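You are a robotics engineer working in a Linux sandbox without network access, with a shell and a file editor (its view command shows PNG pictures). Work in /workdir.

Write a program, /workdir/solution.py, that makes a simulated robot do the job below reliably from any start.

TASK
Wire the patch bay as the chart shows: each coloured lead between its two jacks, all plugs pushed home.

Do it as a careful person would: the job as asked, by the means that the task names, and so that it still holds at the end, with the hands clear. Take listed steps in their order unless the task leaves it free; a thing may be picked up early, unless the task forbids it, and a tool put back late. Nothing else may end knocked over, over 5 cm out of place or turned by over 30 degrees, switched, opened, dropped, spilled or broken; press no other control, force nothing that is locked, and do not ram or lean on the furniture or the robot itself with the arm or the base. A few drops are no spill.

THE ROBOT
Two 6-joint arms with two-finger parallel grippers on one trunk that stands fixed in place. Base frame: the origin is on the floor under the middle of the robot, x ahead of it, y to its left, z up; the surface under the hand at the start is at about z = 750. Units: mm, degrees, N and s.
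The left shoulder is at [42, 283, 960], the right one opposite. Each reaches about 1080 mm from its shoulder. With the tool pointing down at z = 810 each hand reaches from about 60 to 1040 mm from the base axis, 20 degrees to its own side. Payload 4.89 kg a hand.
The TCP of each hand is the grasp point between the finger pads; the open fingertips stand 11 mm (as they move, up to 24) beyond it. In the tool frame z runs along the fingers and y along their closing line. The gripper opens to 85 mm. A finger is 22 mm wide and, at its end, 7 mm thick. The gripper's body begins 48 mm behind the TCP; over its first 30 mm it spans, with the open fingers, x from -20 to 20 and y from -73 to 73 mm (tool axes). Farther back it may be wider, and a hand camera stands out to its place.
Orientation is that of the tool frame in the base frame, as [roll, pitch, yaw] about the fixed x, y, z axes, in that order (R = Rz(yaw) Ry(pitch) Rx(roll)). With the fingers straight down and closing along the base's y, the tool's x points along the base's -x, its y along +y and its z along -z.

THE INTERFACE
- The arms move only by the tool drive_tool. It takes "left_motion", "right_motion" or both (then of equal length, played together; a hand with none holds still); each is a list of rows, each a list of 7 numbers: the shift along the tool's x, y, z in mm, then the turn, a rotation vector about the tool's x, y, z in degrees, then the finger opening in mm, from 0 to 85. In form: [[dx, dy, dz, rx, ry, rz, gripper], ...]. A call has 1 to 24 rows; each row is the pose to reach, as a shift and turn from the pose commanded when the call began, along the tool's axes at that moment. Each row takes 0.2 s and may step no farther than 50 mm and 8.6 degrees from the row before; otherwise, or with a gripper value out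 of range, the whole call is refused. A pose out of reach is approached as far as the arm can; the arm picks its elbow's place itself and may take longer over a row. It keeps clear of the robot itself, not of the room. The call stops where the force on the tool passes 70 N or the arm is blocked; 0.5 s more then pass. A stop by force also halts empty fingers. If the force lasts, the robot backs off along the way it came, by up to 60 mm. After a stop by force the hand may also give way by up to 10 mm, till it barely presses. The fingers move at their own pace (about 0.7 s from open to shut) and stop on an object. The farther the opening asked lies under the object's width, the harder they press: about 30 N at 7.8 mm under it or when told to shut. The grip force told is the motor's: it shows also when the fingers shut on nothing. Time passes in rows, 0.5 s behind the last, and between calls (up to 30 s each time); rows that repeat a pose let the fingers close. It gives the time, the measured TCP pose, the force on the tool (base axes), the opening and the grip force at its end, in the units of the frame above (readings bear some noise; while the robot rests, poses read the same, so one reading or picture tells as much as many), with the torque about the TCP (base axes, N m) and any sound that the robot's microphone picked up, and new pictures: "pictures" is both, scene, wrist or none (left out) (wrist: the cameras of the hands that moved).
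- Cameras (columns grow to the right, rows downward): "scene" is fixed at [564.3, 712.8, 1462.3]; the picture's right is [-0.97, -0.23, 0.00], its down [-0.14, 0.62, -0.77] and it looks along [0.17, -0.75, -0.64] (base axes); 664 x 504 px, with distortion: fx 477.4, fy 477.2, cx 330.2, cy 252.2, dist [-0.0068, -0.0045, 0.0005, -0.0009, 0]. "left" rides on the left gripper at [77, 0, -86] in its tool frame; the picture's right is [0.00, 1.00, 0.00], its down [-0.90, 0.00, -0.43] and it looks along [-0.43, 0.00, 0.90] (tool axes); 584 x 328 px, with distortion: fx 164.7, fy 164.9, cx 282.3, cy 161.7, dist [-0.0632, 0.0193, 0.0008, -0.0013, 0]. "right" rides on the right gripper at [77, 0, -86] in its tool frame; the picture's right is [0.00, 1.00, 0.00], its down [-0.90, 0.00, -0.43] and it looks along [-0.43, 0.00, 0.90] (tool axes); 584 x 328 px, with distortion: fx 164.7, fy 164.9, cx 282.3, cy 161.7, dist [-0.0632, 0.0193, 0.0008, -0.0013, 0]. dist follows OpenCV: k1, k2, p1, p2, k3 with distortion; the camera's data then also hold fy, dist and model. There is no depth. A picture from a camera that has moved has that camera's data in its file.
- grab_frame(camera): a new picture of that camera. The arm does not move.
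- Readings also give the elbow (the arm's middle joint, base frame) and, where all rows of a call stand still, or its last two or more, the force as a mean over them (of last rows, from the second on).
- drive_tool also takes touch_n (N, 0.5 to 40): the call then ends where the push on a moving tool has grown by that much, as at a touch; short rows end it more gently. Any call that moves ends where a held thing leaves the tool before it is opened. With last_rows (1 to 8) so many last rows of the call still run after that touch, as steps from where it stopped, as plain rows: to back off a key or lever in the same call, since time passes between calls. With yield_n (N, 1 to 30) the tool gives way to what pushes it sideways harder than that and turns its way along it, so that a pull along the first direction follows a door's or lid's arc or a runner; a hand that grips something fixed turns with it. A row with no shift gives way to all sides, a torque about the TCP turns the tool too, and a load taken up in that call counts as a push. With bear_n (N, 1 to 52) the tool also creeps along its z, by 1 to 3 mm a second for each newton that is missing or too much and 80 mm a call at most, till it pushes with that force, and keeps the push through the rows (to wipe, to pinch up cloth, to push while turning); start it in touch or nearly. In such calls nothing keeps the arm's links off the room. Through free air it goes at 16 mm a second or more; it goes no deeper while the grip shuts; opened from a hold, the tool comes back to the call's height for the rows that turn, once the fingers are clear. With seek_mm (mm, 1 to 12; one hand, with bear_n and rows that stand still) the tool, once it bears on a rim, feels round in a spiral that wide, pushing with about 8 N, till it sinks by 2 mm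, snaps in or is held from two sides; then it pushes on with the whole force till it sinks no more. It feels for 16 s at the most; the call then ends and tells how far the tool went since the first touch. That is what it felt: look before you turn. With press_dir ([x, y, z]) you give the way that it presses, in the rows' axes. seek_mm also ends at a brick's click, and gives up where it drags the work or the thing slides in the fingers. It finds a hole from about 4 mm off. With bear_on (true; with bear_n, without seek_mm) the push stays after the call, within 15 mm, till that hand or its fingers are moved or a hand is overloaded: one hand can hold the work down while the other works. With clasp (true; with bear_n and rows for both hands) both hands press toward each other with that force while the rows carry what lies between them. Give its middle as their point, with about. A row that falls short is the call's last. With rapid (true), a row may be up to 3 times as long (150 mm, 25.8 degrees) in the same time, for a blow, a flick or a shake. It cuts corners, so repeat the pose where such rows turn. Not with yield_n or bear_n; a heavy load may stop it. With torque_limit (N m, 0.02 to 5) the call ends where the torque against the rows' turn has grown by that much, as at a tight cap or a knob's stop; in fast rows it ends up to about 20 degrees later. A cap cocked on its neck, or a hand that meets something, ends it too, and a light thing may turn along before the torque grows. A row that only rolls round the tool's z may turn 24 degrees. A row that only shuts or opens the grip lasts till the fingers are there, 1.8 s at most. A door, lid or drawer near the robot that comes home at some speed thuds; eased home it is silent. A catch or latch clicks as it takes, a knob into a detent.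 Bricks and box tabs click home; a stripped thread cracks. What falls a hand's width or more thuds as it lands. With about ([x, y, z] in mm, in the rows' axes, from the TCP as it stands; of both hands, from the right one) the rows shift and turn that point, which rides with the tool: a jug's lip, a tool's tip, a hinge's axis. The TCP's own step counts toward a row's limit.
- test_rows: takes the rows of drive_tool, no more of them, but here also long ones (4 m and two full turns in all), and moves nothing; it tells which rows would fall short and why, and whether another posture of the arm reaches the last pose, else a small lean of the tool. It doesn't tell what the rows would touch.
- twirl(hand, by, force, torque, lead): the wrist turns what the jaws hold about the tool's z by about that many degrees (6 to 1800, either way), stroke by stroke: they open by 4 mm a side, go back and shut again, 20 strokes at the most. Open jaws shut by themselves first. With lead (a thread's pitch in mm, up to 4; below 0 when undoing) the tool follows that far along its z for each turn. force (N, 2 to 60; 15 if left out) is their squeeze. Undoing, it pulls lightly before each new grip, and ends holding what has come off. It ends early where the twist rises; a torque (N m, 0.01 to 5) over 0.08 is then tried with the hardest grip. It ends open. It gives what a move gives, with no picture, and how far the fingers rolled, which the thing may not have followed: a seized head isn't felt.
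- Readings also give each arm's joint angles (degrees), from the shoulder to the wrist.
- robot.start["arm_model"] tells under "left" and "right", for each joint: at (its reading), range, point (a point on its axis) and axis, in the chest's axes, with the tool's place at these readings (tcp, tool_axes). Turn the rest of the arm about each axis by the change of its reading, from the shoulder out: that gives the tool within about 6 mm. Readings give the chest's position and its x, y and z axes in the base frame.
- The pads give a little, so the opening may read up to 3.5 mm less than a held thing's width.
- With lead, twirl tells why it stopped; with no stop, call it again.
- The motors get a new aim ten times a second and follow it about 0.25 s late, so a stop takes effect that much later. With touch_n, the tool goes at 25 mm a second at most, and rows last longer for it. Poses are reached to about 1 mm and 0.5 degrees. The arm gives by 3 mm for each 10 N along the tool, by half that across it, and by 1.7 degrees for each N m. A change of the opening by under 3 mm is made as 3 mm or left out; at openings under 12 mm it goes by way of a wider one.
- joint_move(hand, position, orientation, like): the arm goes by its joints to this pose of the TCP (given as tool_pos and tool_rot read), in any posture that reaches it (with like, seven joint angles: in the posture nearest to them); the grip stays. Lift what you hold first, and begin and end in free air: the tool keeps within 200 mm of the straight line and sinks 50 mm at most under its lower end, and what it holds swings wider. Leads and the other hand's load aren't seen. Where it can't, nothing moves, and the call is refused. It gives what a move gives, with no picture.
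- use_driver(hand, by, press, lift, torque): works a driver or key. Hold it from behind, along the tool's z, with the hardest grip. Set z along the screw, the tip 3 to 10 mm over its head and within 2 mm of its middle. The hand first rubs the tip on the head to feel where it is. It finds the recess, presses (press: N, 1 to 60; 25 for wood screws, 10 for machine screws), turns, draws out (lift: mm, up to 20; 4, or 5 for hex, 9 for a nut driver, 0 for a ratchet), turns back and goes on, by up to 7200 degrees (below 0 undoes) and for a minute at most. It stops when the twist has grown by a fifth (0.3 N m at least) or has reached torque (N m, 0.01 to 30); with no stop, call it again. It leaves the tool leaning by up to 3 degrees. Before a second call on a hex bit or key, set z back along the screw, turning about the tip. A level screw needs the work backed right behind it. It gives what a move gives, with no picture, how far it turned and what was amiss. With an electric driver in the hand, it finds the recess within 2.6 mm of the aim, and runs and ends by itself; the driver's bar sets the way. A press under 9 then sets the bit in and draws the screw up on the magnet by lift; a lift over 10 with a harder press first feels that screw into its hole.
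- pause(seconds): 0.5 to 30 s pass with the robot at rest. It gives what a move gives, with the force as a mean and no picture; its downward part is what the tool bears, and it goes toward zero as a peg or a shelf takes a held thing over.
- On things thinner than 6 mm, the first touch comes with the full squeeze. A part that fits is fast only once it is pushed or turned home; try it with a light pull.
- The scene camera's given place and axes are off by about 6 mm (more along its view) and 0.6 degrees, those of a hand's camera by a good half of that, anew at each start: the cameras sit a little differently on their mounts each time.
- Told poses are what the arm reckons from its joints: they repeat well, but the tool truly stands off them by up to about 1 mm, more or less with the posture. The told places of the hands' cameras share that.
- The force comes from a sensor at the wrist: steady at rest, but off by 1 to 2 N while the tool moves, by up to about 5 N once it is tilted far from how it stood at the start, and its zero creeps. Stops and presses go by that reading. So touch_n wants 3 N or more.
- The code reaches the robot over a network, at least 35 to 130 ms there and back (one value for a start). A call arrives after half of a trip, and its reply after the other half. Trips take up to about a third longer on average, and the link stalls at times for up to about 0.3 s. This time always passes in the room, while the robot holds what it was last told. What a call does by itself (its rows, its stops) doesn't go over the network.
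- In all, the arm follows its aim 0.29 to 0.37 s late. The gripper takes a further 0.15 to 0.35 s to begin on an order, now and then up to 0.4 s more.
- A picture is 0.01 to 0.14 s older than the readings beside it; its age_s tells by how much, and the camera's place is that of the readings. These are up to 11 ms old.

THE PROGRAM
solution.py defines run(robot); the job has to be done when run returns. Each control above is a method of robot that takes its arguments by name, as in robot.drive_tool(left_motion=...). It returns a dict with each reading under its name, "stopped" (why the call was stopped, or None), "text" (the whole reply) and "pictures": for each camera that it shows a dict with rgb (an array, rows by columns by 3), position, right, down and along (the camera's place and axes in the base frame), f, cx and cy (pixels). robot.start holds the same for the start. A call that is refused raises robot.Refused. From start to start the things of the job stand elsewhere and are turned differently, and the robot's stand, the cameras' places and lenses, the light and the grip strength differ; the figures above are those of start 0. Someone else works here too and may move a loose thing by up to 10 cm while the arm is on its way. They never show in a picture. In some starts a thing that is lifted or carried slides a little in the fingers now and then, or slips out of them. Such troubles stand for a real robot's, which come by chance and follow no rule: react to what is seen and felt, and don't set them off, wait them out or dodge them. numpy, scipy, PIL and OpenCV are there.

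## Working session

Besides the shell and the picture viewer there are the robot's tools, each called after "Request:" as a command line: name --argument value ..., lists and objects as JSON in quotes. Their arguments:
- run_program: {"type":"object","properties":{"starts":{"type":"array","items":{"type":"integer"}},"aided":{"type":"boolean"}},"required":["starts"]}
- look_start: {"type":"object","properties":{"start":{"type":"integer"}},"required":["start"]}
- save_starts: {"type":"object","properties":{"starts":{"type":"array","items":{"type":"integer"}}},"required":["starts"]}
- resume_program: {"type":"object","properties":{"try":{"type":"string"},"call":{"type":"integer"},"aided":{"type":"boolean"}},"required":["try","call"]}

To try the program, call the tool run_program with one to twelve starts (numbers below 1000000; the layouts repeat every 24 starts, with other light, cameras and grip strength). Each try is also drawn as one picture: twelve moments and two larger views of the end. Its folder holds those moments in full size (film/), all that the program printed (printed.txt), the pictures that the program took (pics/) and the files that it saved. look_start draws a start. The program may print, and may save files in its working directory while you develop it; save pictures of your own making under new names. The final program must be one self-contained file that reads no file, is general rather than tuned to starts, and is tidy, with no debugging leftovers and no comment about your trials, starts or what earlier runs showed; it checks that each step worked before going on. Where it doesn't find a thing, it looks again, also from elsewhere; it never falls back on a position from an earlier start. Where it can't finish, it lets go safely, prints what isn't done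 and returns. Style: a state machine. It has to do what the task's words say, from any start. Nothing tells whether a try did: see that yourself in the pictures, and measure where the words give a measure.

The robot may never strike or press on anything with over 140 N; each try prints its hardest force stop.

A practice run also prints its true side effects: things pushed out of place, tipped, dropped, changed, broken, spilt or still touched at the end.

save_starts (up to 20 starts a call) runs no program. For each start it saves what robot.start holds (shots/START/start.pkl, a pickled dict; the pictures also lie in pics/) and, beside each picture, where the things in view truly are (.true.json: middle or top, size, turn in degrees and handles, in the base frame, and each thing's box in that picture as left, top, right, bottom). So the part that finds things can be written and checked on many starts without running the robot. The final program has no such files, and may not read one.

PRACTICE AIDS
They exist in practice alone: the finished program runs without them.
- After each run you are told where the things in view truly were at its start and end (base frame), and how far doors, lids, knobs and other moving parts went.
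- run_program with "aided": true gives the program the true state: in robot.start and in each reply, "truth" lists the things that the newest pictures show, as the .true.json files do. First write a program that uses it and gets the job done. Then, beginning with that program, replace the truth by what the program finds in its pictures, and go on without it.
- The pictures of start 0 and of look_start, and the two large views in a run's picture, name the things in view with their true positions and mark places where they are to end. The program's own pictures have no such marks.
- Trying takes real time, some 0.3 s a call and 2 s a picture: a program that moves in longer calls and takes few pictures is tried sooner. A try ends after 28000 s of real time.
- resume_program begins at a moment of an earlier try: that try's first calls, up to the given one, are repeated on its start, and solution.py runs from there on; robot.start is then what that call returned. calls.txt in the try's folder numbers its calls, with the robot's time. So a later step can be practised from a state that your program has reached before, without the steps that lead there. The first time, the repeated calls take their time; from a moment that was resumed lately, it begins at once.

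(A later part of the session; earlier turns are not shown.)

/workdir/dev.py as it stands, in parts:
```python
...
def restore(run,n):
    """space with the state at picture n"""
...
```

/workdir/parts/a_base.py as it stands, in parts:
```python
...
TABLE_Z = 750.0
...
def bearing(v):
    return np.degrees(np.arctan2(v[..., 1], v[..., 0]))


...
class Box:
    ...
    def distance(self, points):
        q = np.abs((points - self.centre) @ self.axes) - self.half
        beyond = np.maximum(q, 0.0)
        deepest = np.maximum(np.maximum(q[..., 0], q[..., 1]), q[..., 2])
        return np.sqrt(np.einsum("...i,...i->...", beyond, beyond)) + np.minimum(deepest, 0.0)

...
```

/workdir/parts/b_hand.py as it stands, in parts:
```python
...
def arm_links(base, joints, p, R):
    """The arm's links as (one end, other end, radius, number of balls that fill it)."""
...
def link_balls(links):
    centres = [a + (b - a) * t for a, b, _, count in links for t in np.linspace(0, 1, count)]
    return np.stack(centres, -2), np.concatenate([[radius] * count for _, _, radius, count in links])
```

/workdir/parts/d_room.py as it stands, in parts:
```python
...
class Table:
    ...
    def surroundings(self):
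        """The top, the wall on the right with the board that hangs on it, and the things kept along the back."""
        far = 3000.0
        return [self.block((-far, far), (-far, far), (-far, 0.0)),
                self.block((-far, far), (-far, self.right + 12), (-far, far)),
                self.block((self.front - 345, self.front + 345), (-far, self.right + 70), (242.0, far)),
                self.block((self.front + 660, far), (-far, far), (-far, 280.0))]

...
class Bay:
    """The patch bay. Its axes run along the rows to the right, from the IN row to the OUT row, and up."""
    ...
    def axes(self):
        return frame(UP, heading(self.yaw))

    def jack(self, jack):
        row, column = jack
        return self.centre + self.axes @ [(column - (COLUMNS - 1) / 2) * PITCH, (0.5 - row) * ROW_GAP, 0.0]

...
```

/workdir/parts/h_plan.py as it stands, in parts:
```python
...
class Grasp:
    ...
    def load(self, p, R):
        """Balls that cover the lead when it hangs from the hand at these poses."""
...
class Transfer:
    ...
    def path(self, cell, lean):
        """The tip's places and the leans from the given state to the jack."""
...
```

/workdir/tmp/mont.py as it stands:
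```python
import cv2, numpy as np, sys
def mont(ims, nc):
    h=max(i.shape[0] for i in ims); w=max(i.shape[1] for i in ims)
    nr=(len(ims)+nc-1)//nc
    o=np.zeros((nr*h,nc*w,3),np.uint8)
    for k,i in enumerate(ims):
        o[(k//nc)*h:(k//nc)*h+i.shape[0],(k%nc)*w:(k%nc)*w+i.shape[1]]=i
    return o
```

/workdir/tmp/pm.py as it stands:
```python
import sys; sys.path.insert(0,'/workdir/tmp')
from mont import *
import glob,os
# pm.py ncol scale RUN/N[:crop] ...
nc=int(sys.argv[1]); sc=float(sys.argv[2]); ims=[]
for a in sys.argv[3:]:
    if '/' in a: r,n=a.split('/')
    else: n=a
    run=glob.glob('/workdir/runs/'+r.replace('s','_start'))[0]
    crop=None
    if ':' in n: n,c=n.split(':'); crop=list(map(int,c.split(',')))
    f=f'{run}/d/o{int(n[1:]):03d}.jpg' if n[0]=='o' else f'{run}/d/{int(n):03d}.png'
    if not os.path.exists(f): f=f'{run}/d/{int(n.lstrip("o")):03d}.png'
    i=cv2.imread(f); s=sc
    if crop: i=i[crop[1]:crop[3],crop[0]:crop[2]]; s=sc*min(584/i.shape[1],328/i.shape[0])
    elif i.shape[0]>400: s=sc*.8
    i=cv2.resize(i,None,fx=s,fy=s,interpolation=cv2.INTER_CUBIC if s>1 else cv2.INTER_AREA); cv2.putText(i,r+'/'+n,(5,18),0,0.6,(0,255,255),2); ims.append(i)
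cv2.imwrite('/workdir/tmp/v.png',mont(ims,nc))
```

View /workdir/tmp/v.png

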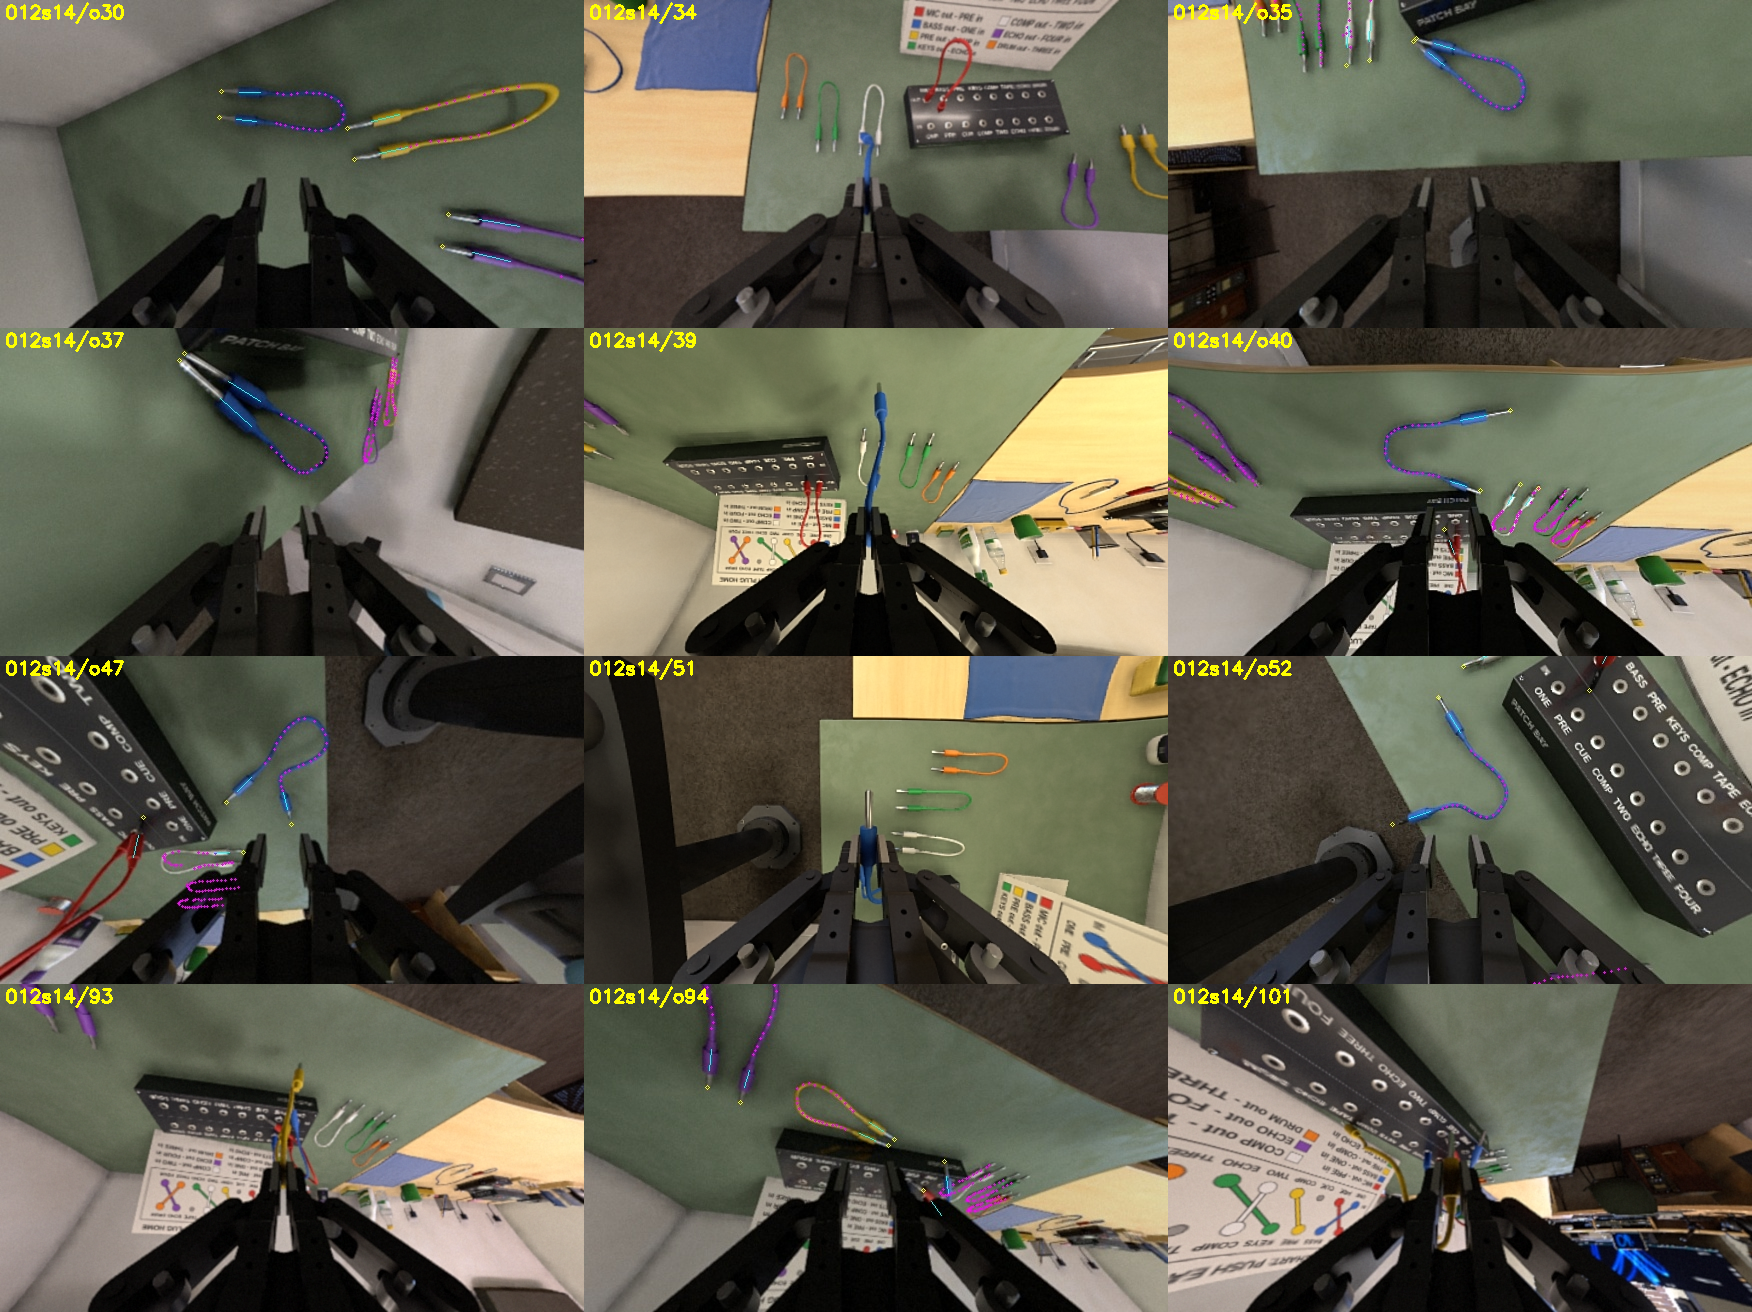

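```bash
cd /workdir; cat > tmp/rod.py <<'E'
import numpy as np
from scipy.spatial.transform import Rotation as Ro
from scipy.optimize import minimize, least_squares
N=18; L=260.; h=L/N
# plug frame: z = from the plug's back into the cord, x = side of the rest
s=(np.arange(N+1))*h
def ang(s): return np.clip((s-98.6)/20.,0,np.pi)
mid=np.r_[0,ang((np.arange(N)+.5)*h),np.pi]
rest=Ro.from_rotvec(np.outer(np.diff(mid),[0,1,0])).as_matrix()   # N+1 joints
wj=np.r_[2.,np.ones(N-1),2.]
def shape(x):
    J=rest@Ro.from_rotvec(x.reshape(-1,3)).as_matrix(); R=np.eye(3); p=np.array([0,0,28.]); P=[p]; Rs=[]
    for k in range(N+1):
        R=R@J[k]; Rs.append(R); p=p+R[:,2]*(h if k<N else 37.); P.append(p)
    return np.array(P),np.array(Rs)
def energy(x,g,par):
    W,mu,tw,com=par   # W = plug weight/EI, mu = cord weight / plug weight
    P,Rs=shape(x); v=x.reshape(-1,3); K=np.array([1,1,tw])*wj[:,None]/h
    C=np.r_[(P[:-2]+P[1:-1])/2,[P[-2]+Rs[-1][:,2]*com]]; m=np.r_[np.full(N,mu/N),1.]*W
    E=.5*(K*v*v).sum()-(m*(C@g)).sum()
    M=np.cumsum(m[::-1])[::-1]; S=np.cumsum((m[:,None]*C)[::-1],0)[::-1]
    T=np.cross(S-M[:,None]*P[:-1],g); Tl=np.einsum('kji,kj->ki',Rs,T)
    th=np.linalg.norm(v,axis=1)[:,None]+1e-9
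    Tl=Tl+(1-np.cos(th))/th**2*np.cross(v,Tl)+(th-np.sin(th))/th**3*np.cross(v,np.cross(v,Tl))
    return 100*E,100*(K*v-Tl).ravel()
def solve(g,par,x0=None):
    x0=np.zeros(3*(N+1)) if x0 is None else x0
    r=minimize(energy,x0,args=(g,par),jac=True,method='L-BFGS-B',options=dict(gtol=1e-5,ftol=1e-13)); return r.x,r.fun
def B(x):
    P,Rs=shape(x); return P[-1],Rs[-1][:,2]
if __name__=='__main__':
    # world: x = droop side, y = side, z up. plug frame for pitch a (0 = horizontal)
    def Rw(a,t=0):
        a=np.radians(a); z=np.array([np.cos(a),0,np.sin(a)]); x=np.array([0,1.,0]); R=np.c_[x,np.cross(z,x),z]
        return Ro.from_rotvec([-np.radians(t),0,0]).as_matrix()@R
    data=[(0,0,(92,38,-195),19),(30,0,(78,44,-134),20),(60,0,(50,43,-80),15),(75,0,(26,45,-64),12),(90,0,(0,43,-60),10),(90,45,(-5,76,-121),14),(90,-15,(0,28,-46),7)]
    def res(q):
        par=(np.exp(q[0]),np.exp(q[1]),np.exp(q[2]),q[3]*30); out=[]
        for a,t,b,ti in data:
            R=Rw(a,t); x,_=solve(R.T@[0,0,-1],par); c,ax=B(x); out+=list(R@c-b)+[.5*(np.degrees(np.arccos(-(R@ax)[2]))-ti)]
        return np.r_[out,3*q[1]+1,3*q[2],10*(q[3]-1)]
    r=least_squares(res,[np.log(2e-4),-.5,0,1.],diff_step=None,x_scale=1,jac=lambda q:np.array([(res(q+d)-res(q-d))/.04 for d in np.eye(4)*.02]).T,max_nfev=12)
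    print(np.exp(r.x[:3]),r.x[3]*30); print(r.fun[:-3].reshape(-1,4).round())
E
time python3 tmp/rod.py
```

```text
[2.37334866e-04 2.44690494e-01 2.15176888e+00] 20.4410501067877
[[ -7.   6.  -3.   0.]
 [ -2.  -2.   1.  -2.]
 [  1.   2.  -1.  -1.]
 [  2.   3.  -0.  -1.]
 [  0.   7.   2.   0.]
 [  5.   7. -11.   0.]
 [  0.  -6.  11.   0.]]
real	0m3.111s
user	0m5.909s
sys	0m0.056s
```

```bash
cd /workdir; cat > tmp/t2.py <<'E'
import sys; sys.path.insert(0,'tmp')
from rod import *
np.set_printoptions(suppress=True)
rng=np.random.default_rng(0)
for par in ((2.37e-4,.245,2.15,20.),(2.37e-4,.245,1.,20.),(2.9e-4,.245,2.15,20.)):
    print(par)
    for name,g in (('upright',[0,0,-1.]),('horiz out',[0,-1,0.]),('horiz side',[1,0,0.]),('horiz anti',[-1,0,0.])):
        found={}
        for k in range(40):
            x,E=solve(np.array(g),par,rng.normal(size=3*(N+1))*.25+np.tile(rng.normal(size=3)*.25,N+1))
            found.setdefault(tuple((B(x)[0]/3).round()*3+0.),[]).append(round(E,2))
        print('  ',name,{tuple(map(int,k)):(v[0],len(v)) for k,v in found.items()})
    # go from horizontal at azimuth phi to upright
    for phi in range(0,181,30):
        x=None
        for a in np.r_[90,np.arange(90,-1,-10)]:
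            g=np.array([np.sin(np.radians(a))*np.cos(np.radians(phi)),np.sin(np.radians(a))*np.sin(np.radians(phi))+1e-3,-np.cos(np.radians(a))]); x,E=solve(g,par,x)
        print('  from',phi,B(x)[0].round(),end=';')
    print()
E
OMP_NUM_THREADS=1 python3 tmp/t2.py
```

```text
(0.000237, 0.245, 2.15, 20.0)
   upright {(51, 0, -57): (np.float64(0.19), 40)}
   horiz out {(45, -198, 84): (np.float64(-2.78), 40)}
   horiz side {(204, 0, 72): (np.float64(-3.6), 40)}
   horiz anti {(-126, 0, 66): (np.float64(-1.59), 33), (-237, 0, 150): (np.float64(-1.54), 7)}
  from 0 [ 50.   0. -58.];  from 30 [ 50.   0. -58.];  from 60 [ 50.   0. -58.];  from 90 [ 50.   0. -58.];  from 120 [ 50.   0. -58.];  from 150 [ 50.   0. -58.];  from 180 [ 50.   0. -58.];
(0.000237, 0.245, 1.0, 20.0)
   upright {(51, 0, -57): (np.float64(0.19), 40)}
   horiz out {(27, -198, 78): (np.float64(-3.08), 40)}
   horiz side {(204, 0, 72): (np.float64(-3.6), 40)}
   horiz anti {(-177, -45, 90): (np.float64(-1.7), 23), (-177, 45, 90): (np.float64(-1.7), 17)}
  from 0 [ 50.   0. -58.];  from 30 [ 50.   0. -58.];  from 60 [ 50.   0. -58.];  from 90 [ 50.   0. -58.];  from 120 [ 50.   0. -58.];  from 150 [ 50.   0. -58.];  from 180 [ 50.   0. -58.];
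(0.00029, 0.245, 2.15, 20.0)
   upright {(57, 0, -78): (np.float64(-0.01), 40)}
   horiz out {(36, -219, 90): (np.float64(-3.9), 40)}
   horiz side {(216, 0, 75): (np.float64(-4.72), 40)}
   horiz anti {(-138, 0, 69): (np.float64(-2.24), 26), (-246, 0, 135): (np.float64(-2.87), 14)}
  from 0 [ 56.   0. -78.];  from 30 [ 56.   0. -78.];  from 60 [ 56.   0. -78.];  from 90 [ 56.   0. -78.];  from 120 [ 56.   0. -78.];  from 150 [ 56.   0. -78.];  from 180 [ 56.   0. -78.];
```

```bash
cd /workdir; for s in 14 9; do echo; grep -E "HANG" runs/011_start$s/log.txt | sed 's/c[0-9]* p[0-9]*\] HANG//; s/\.0//g' | cut -c1-100 | awk 'NR>=7 && NR<=27'; done; python3 tmp/pm.py 2 1.5 012s5/19:150,50,400,300 012s14/56:150,50,400,300 012s0/19:150,80,400,328 012s9/19:150,80,400,328
```

```text
[ 144.3  up90 [([-4, -49, -71], 8), ([-3, 0, -12], 6)] [[-4, -49, 42]]
[ 145.7  x15 [([-1, -61, -91], 10), ([-2, 3, -11], 15)] [[-3, -65, 27]]
[ 147.1  x30 [([2, -69, -113], 11), ([-2, 6, -10], 30)] [[-2, -78, 9]]
[ 148.5  x45 [([2, -76, -134], 11), ([-3, 9, -8], 45)] [[-3, -86, -9]]
[ 150.9  x0 [([1, -49, -74], 9), ([-2, 0, -12], 6)] [[-2, -51, 39]]
[ 152.3  x-15 [([0, -32, -55], 7), ([-1, -3, -11], 16)] [[0, -28, 53]]
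[ 153.7  x-30 [([9, -7, -42], 4), ([-3, -6, -10], 31)] [[8, -1, 61]]
[ 155.3  x-45 [([7, 29, -41], 3), ([-2, -9, -9], 46)] [[8, 40, 56]]
[ 157.7  x0 [([-3, -50, -76], 8), ([-3, -0, -12], 6)] [[-3, -51, 39]]
[ 159.1  y15 [([32, -45, -82], 9), ([-6, 0, -11], 21)] [[35, -46, 34]]
[ 160.7  y30 [([51, -44, -98], 10), ([-8, 0, -9], 36)] [[61, -40, 20]]
[ 162.1  y45 [([66, -40, -120], 11), ([-9, -0, -7], 51)] [[79, -30, 1]]
[ 164.5  y0 [([-3, -50, -76], 8), ([-2, -0, -12], 6)] [[-3, -51, 38]]
[ 165.9  y-15 [([-30, -49, -86], 9), ([1, -0, -12], 9)] [[-37, -46, 30]]
[ 167.3  y-30 [([-46, -47, -103], 11), ([5, -0, -12], 24)] [[-60, -40, 14]]
[ 168.7  y-45 [([-50, -50, -121], 13), ([7, 0, -9], 39)] [[-71, -39, -3]]
[ 171.1  y0 [([-44, -55, -66], 5), ([-2, -0, -12], 6)] [[-40, -40, 44]]
[ 172.5  fast [([-46, -50, -66], 5), ([-2, 0, -12], 6)] [[-41, -39, 44]]
[ 173.9  back [([-38, -54, -65], 7), ([-2, 0, -12], 6)] [[-40, -39, 45]]
[ 175.3  fast [([-32, -60, -65], 9), ([-2, 0, -12], 6)] [[-38, -41, 44]]
[ 176.8  back [([-35, -54, -65], 8), ([-2, 0, -11], 6)] [[-39, -41, 45]]

[ 174  up90 [([-0, -0, -8], 1), ([-12, 43, -61], 11)] [[-10, 43, 50]]
[ 175.6  x15 [([0, 2, -6], 15), ([-13, 28, -46], 7)] [[-12, 20, 61]]
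[ 176.6  x30 [([0, 3, -7], 15), ([-11, 21, -45], 9)] [[-12, 17, 62]]
[ 177.7  x45 [([-0, 2, -7], 16), ([-13, 22, -45], 8)] [[-12, 17, 62]]
[ 179.1  x0 [([-0, 1, -6], 1), ([-9, 41, -59], 11)] [[-7, 42, 52]]
[ 180.6  x-15 [([1, -2, -7], 15), ([-5, 57, -78], 13)] [[-4, 62, 37]]
[ 182.1  x-30 [([0, -4, -6], 29), ([-6, 70, -98], 13)] [[-2, 76, 21]]
[ 183.5  x-45 [([-0, -5, -5], 45), ([-5, 76, -121], 14)] [[-1, 87, 1]]
[ 185.9  x0 [([0, 0, -7], 1), ([-9, 46, -60], 10)] [[-7, 43, 51]]
[ 187.4  y15 [([-2, 0, -7], 15), ([21, 45, -63], 13)] [[30, 43, 47]]
[ 188.8  y30 [([-3, -0, -6], 31), ([49, 44, -81], 15)] [[62, 37, 31]]
[ 190.3  y45 [([-5, 0, -5], 45), ([69, 42, -107], 17)] [[83, 27, 9]]
[ 192.7  y0 [([-0, 0, -7], 1), ([-11, 44, -60], 10)] [[-10, 42, 51]]
[ 194.1  y-15 [([2, -0, -7], 14), ([-28, 43, -70], 8)] [[-36, 40, 44]]
[ 195.6  y-30 [([4, -0, -6], 29), ([-46, 47, -87], 7)] [[-53, 41, 30]]
[ 197.3  y-45 [([5, 0, -5], 39), ([-53, 44, -98], 8)] [[-63, 41, 20]]
[ 199.5  y0 [([-0, 0, -7], 1), ([8, 42, -58], 9)] [[-0, 43, 52]]
[ 201  fast [([0, -0, -8], 1), ([-10, 47, -61], 10)] [[-7, 43, 51]]
[ 202.6  back [([1, -0, -7], 1), ([12, 49, -60], 6)] [[0, 45, 51]]
[ 204.2  fast [([-0, 0, -7], 1), ([-5, 51, -63], 8)] [[-7, 45, 50]]
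[ 205.8  back [([-0, -0, -8], 1), ([-7, 36, -59], 12)] [[-8, 40, 51]]
```

View /workdir/runs/012_start5/film.png

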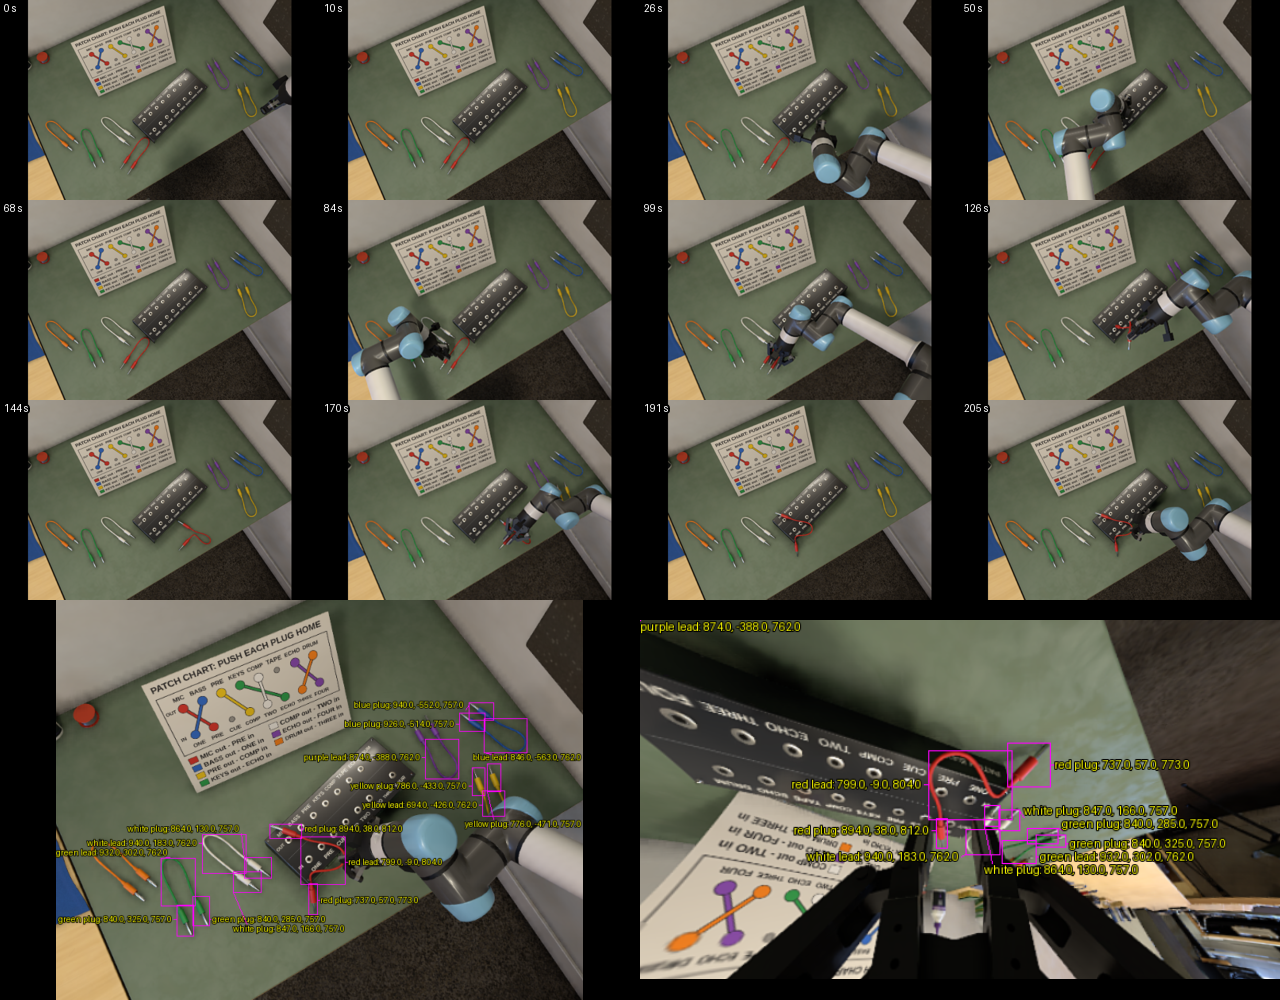

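```bash
cd /workdir; cat > tmp/ts.py <<'E'
from dev import *
import re
run=sys.argv[1]; cols=sys.argv[2].split(','); r=glob.glob(f'/workdir/runs/{run}*')[0]
T={}
for l in open(r+'/log.txt'):
    m=re.match(r'\[ *([\d.]+) c\d+ p(\d+)',l)
    if m: T.setdefault(int(m[2]),float(m[1]))
for col in cols:
  last=None
  for f in sorted(glob.glob(r+'/d/*.pkl')):
    n=int(f[-7:-4]); d=pickle.load(open(f,'rb'))
    js=[j for j,c in d['seated'].items() if c==col]
    if len(js)!=1: continue
    bay=Bay(*d['bay']); ps=[t for t in d['truth'] if t['name']==col+' plug']
    q=[(np.array(t['centre'])-bay.jack(js[0]))@bay.axes for t in ps]; q=[(v,t) for v,t in zip(q,ps) if np.linalg.norm(v[:2])>10]
    if q and (last is None or np.linalg.norm(q[0][0]-last)>1.9):
        last=q[0][0]; print(col,n,T.get(n),last.round(),q[0][1]['tilt'])
E
./py tmp/ts.py 012_start14 red,blue
```

```text
red 24 161.0 [ 11. -38.  34.] 24
red 57 445.6 [  4. -38.  31.] 34
red 58 449.9 [ 12. -50.  26.] 48
red 59 480.0 [ 23. -53.  25.] 50
red 64 520.0 [ 44. -58.  26.] 47
red 65 524.9 [ 41. -60.  24.] 53
red 66 529.2 [ 38. -62.  19.] 61
red 67 555.0 [ 39. -60.  21.] 58
red 72 593.2 [ 44. -57.  26.] 48
red 73 598.0 [ 41. -59.  23.] 54
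red 74 602.3 [ 38. -61.  19.] 62
red 75 627.6 [ 40. -60.  21.] 59
blue 59 480.0 [-36. -95.  10.] 44
blue 67 555.0 [-23. -96.  10.] 44
blue 77 637.0 [-25. -97.  10.] 43
```

```bash
cd /workdir; cat > tmp/t1.py <<'E'
from dev import *
sp=restore('012_start14',87); a=sp.arms[1]; T=sp.table
print('table',T.front,T.back,T.right,T.left,bearing(T.axes[:,0]))
p=np.array([736.,-475,816]); R=a.R
q,room,j=a.kinematics.solve(p,R)
print(q.round(),(j@T.axes-[T.front,T.right,TABLE_Z]).round())
balls,r=link_balls(arm_links(a.kinematics.base,j,p,R))
for b in T.surroundings()[1:3]: print((b.distance(balls)-r).round())
print((balls@T.axes-[T.front,T.right,TABLE_Z]).round()[8:16])
E
./py tmp/t1.py; python3 tmp/pm.py 2 1 012s14/88 84 85 86
```

```text
table 571.1237467902764 1429.4307978111851 -697.8062532505184 444.9131605210425 -0.052597278937426495
[-22.  42. 119. 207.  73. 164.] [[-248.  171.  527.]
 [-130.  122.  156.]
 [ -80.  246.  156.]
 [ -15.  220.  228.]]
[334. 307. 280. 253. 226.  97. 171. 245. 114. 107. 100.  93.  86.  79.  72.  65.  35.  85. 136. 186. 194. 183. 171. 160. 162. 163. 164. 164.]
[296. 252. 222. 195. 168.  39. 113. 187.  56.  49.  42.  35.  28.  21.  23.  56.  41.  66. 104. 148. 165. 141. 120. 103. 104. 107. 113. 124.]
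[[-248.  171.  527.]
 [-232.  164.  474.]
 [-215.  157.  421.]
 [-198.  150.  368.]
 [-181.  143.  315.]
 [-164.  136.  262.]
 [-147.  129.  209.]
 [-130.  122.  156.]]
```

View /workdir/tmp/v.png

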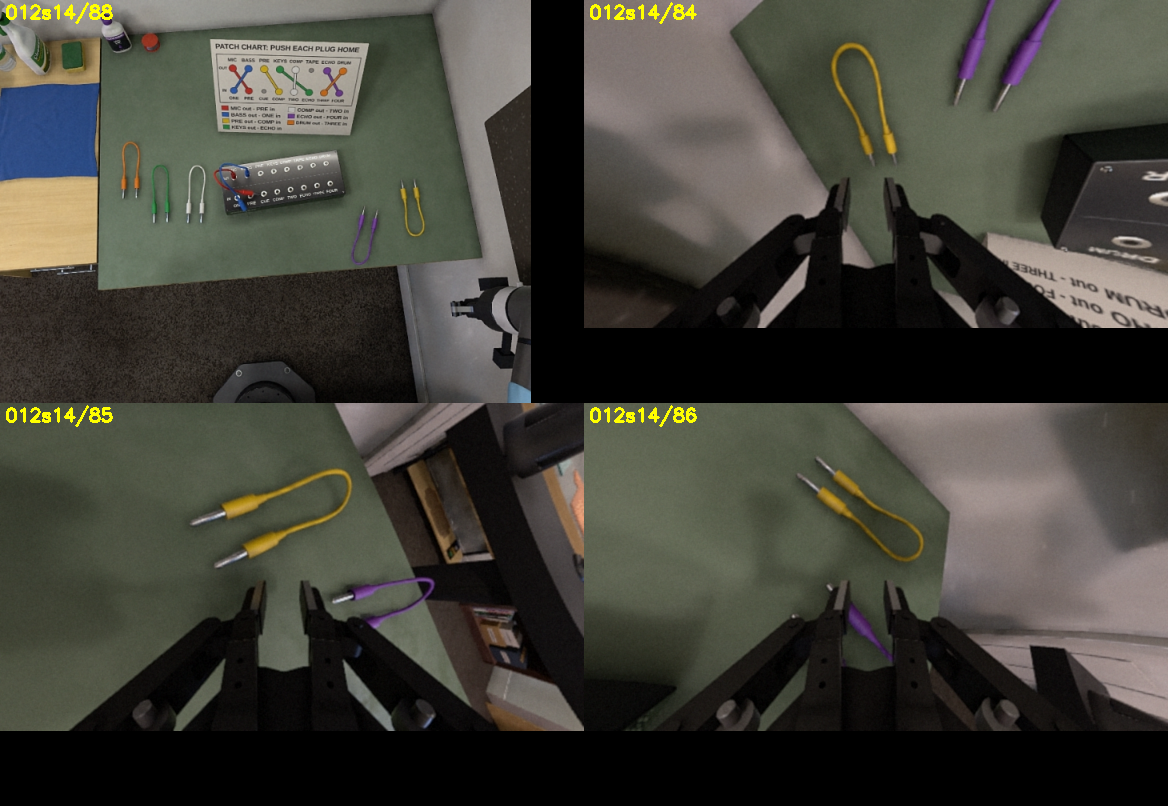

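```bash
cd /workdir; cat > tmp/t2.py <<'E'
import sys; sys.path.insert(0,'tmp')
import rod
from rod import *
np.set_printoptions(suppress=True)
par=(2.2e-4,.245,2.15,20.)
def leg(start,pitch):
    # clamp at arc position start (0..260), model the part beyond it. U frame: tips along -z, side +x
    Lr=260-start-8; rod.h=Lr/N; mid=np.r_[ang(start+8),ang(start+8+(np.arange(N)+.5)*rod.h),np.pi]
    rod.rest=Ro.from_rotvec(np.outer(np.diff(mid),[0,1,0])).as_matrix()
    R0=Ro.from_rotvec([0,ang(start+8),0]).as_matrix()
    s=np.linspace(start,start+8,9); p0=np.array([np.sin(ang(s[1:])).sum(),0,np.cos(ang(s[1:])).sum()])
    g=np.array([0,-np.cos(np.radians(pitch)),-np.sin(np.radians(pitch))])
    x,_=solve(R0.T@g,(par[0],par[1]*Lr/260,par[2],par[3])); P,Rs=shape(x); c=p0+R0@(P[-1]-[0,0,28]); ax=R0@Rs[-1][:,2]
    W=np.array([[1,0,0],np.cross(g,[1,0,0])*-1,g])   # side, forward, down
    return (W@(c-9*ax)).round(),(W@(c+37*ax)).round()
for pitch in (0,30,45,90): print('bend pitch',pitch,leg(130,pitch))
for off in (15,30,60): print('off',off,leg(130-off,0),leg(130+off,0))
E
OMP_NUM_THREADS=1 python3 tmp/t2.py
```

```text
bend pitch 0 (array([ 20.,  93., 104.]), array([ 20., 112., 146.]))
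bend pitch 30 (array([ 19.,  66., 128.]), array([ 19.,  78., 172.]))
bend pitch 45 (array([ 19.,  50., 136.]), array([ 18.,  59., 181.]))
bend pitch 90 (array([ 18.,   0., 147.]), array([ 18.,   0., 193.]))
off 15 (array([ 34.,  79., 114.]), array([ 34.,  96., 156.])) (array([ 6., 99., 90.]), array([  6., 121., 130.]))
off 30 (array([ 39.,  60., 120.]), array([ 39.,  75., 163.])) (array([ 0., 98., 72.]), array([  0., 125., 109.]))
off 60 (array([ 37.,  19., 126.]), array([ 36.,  32., 170.])) (array([ 0., 88., 38.]), array([  0., 126.,  64.]))
```

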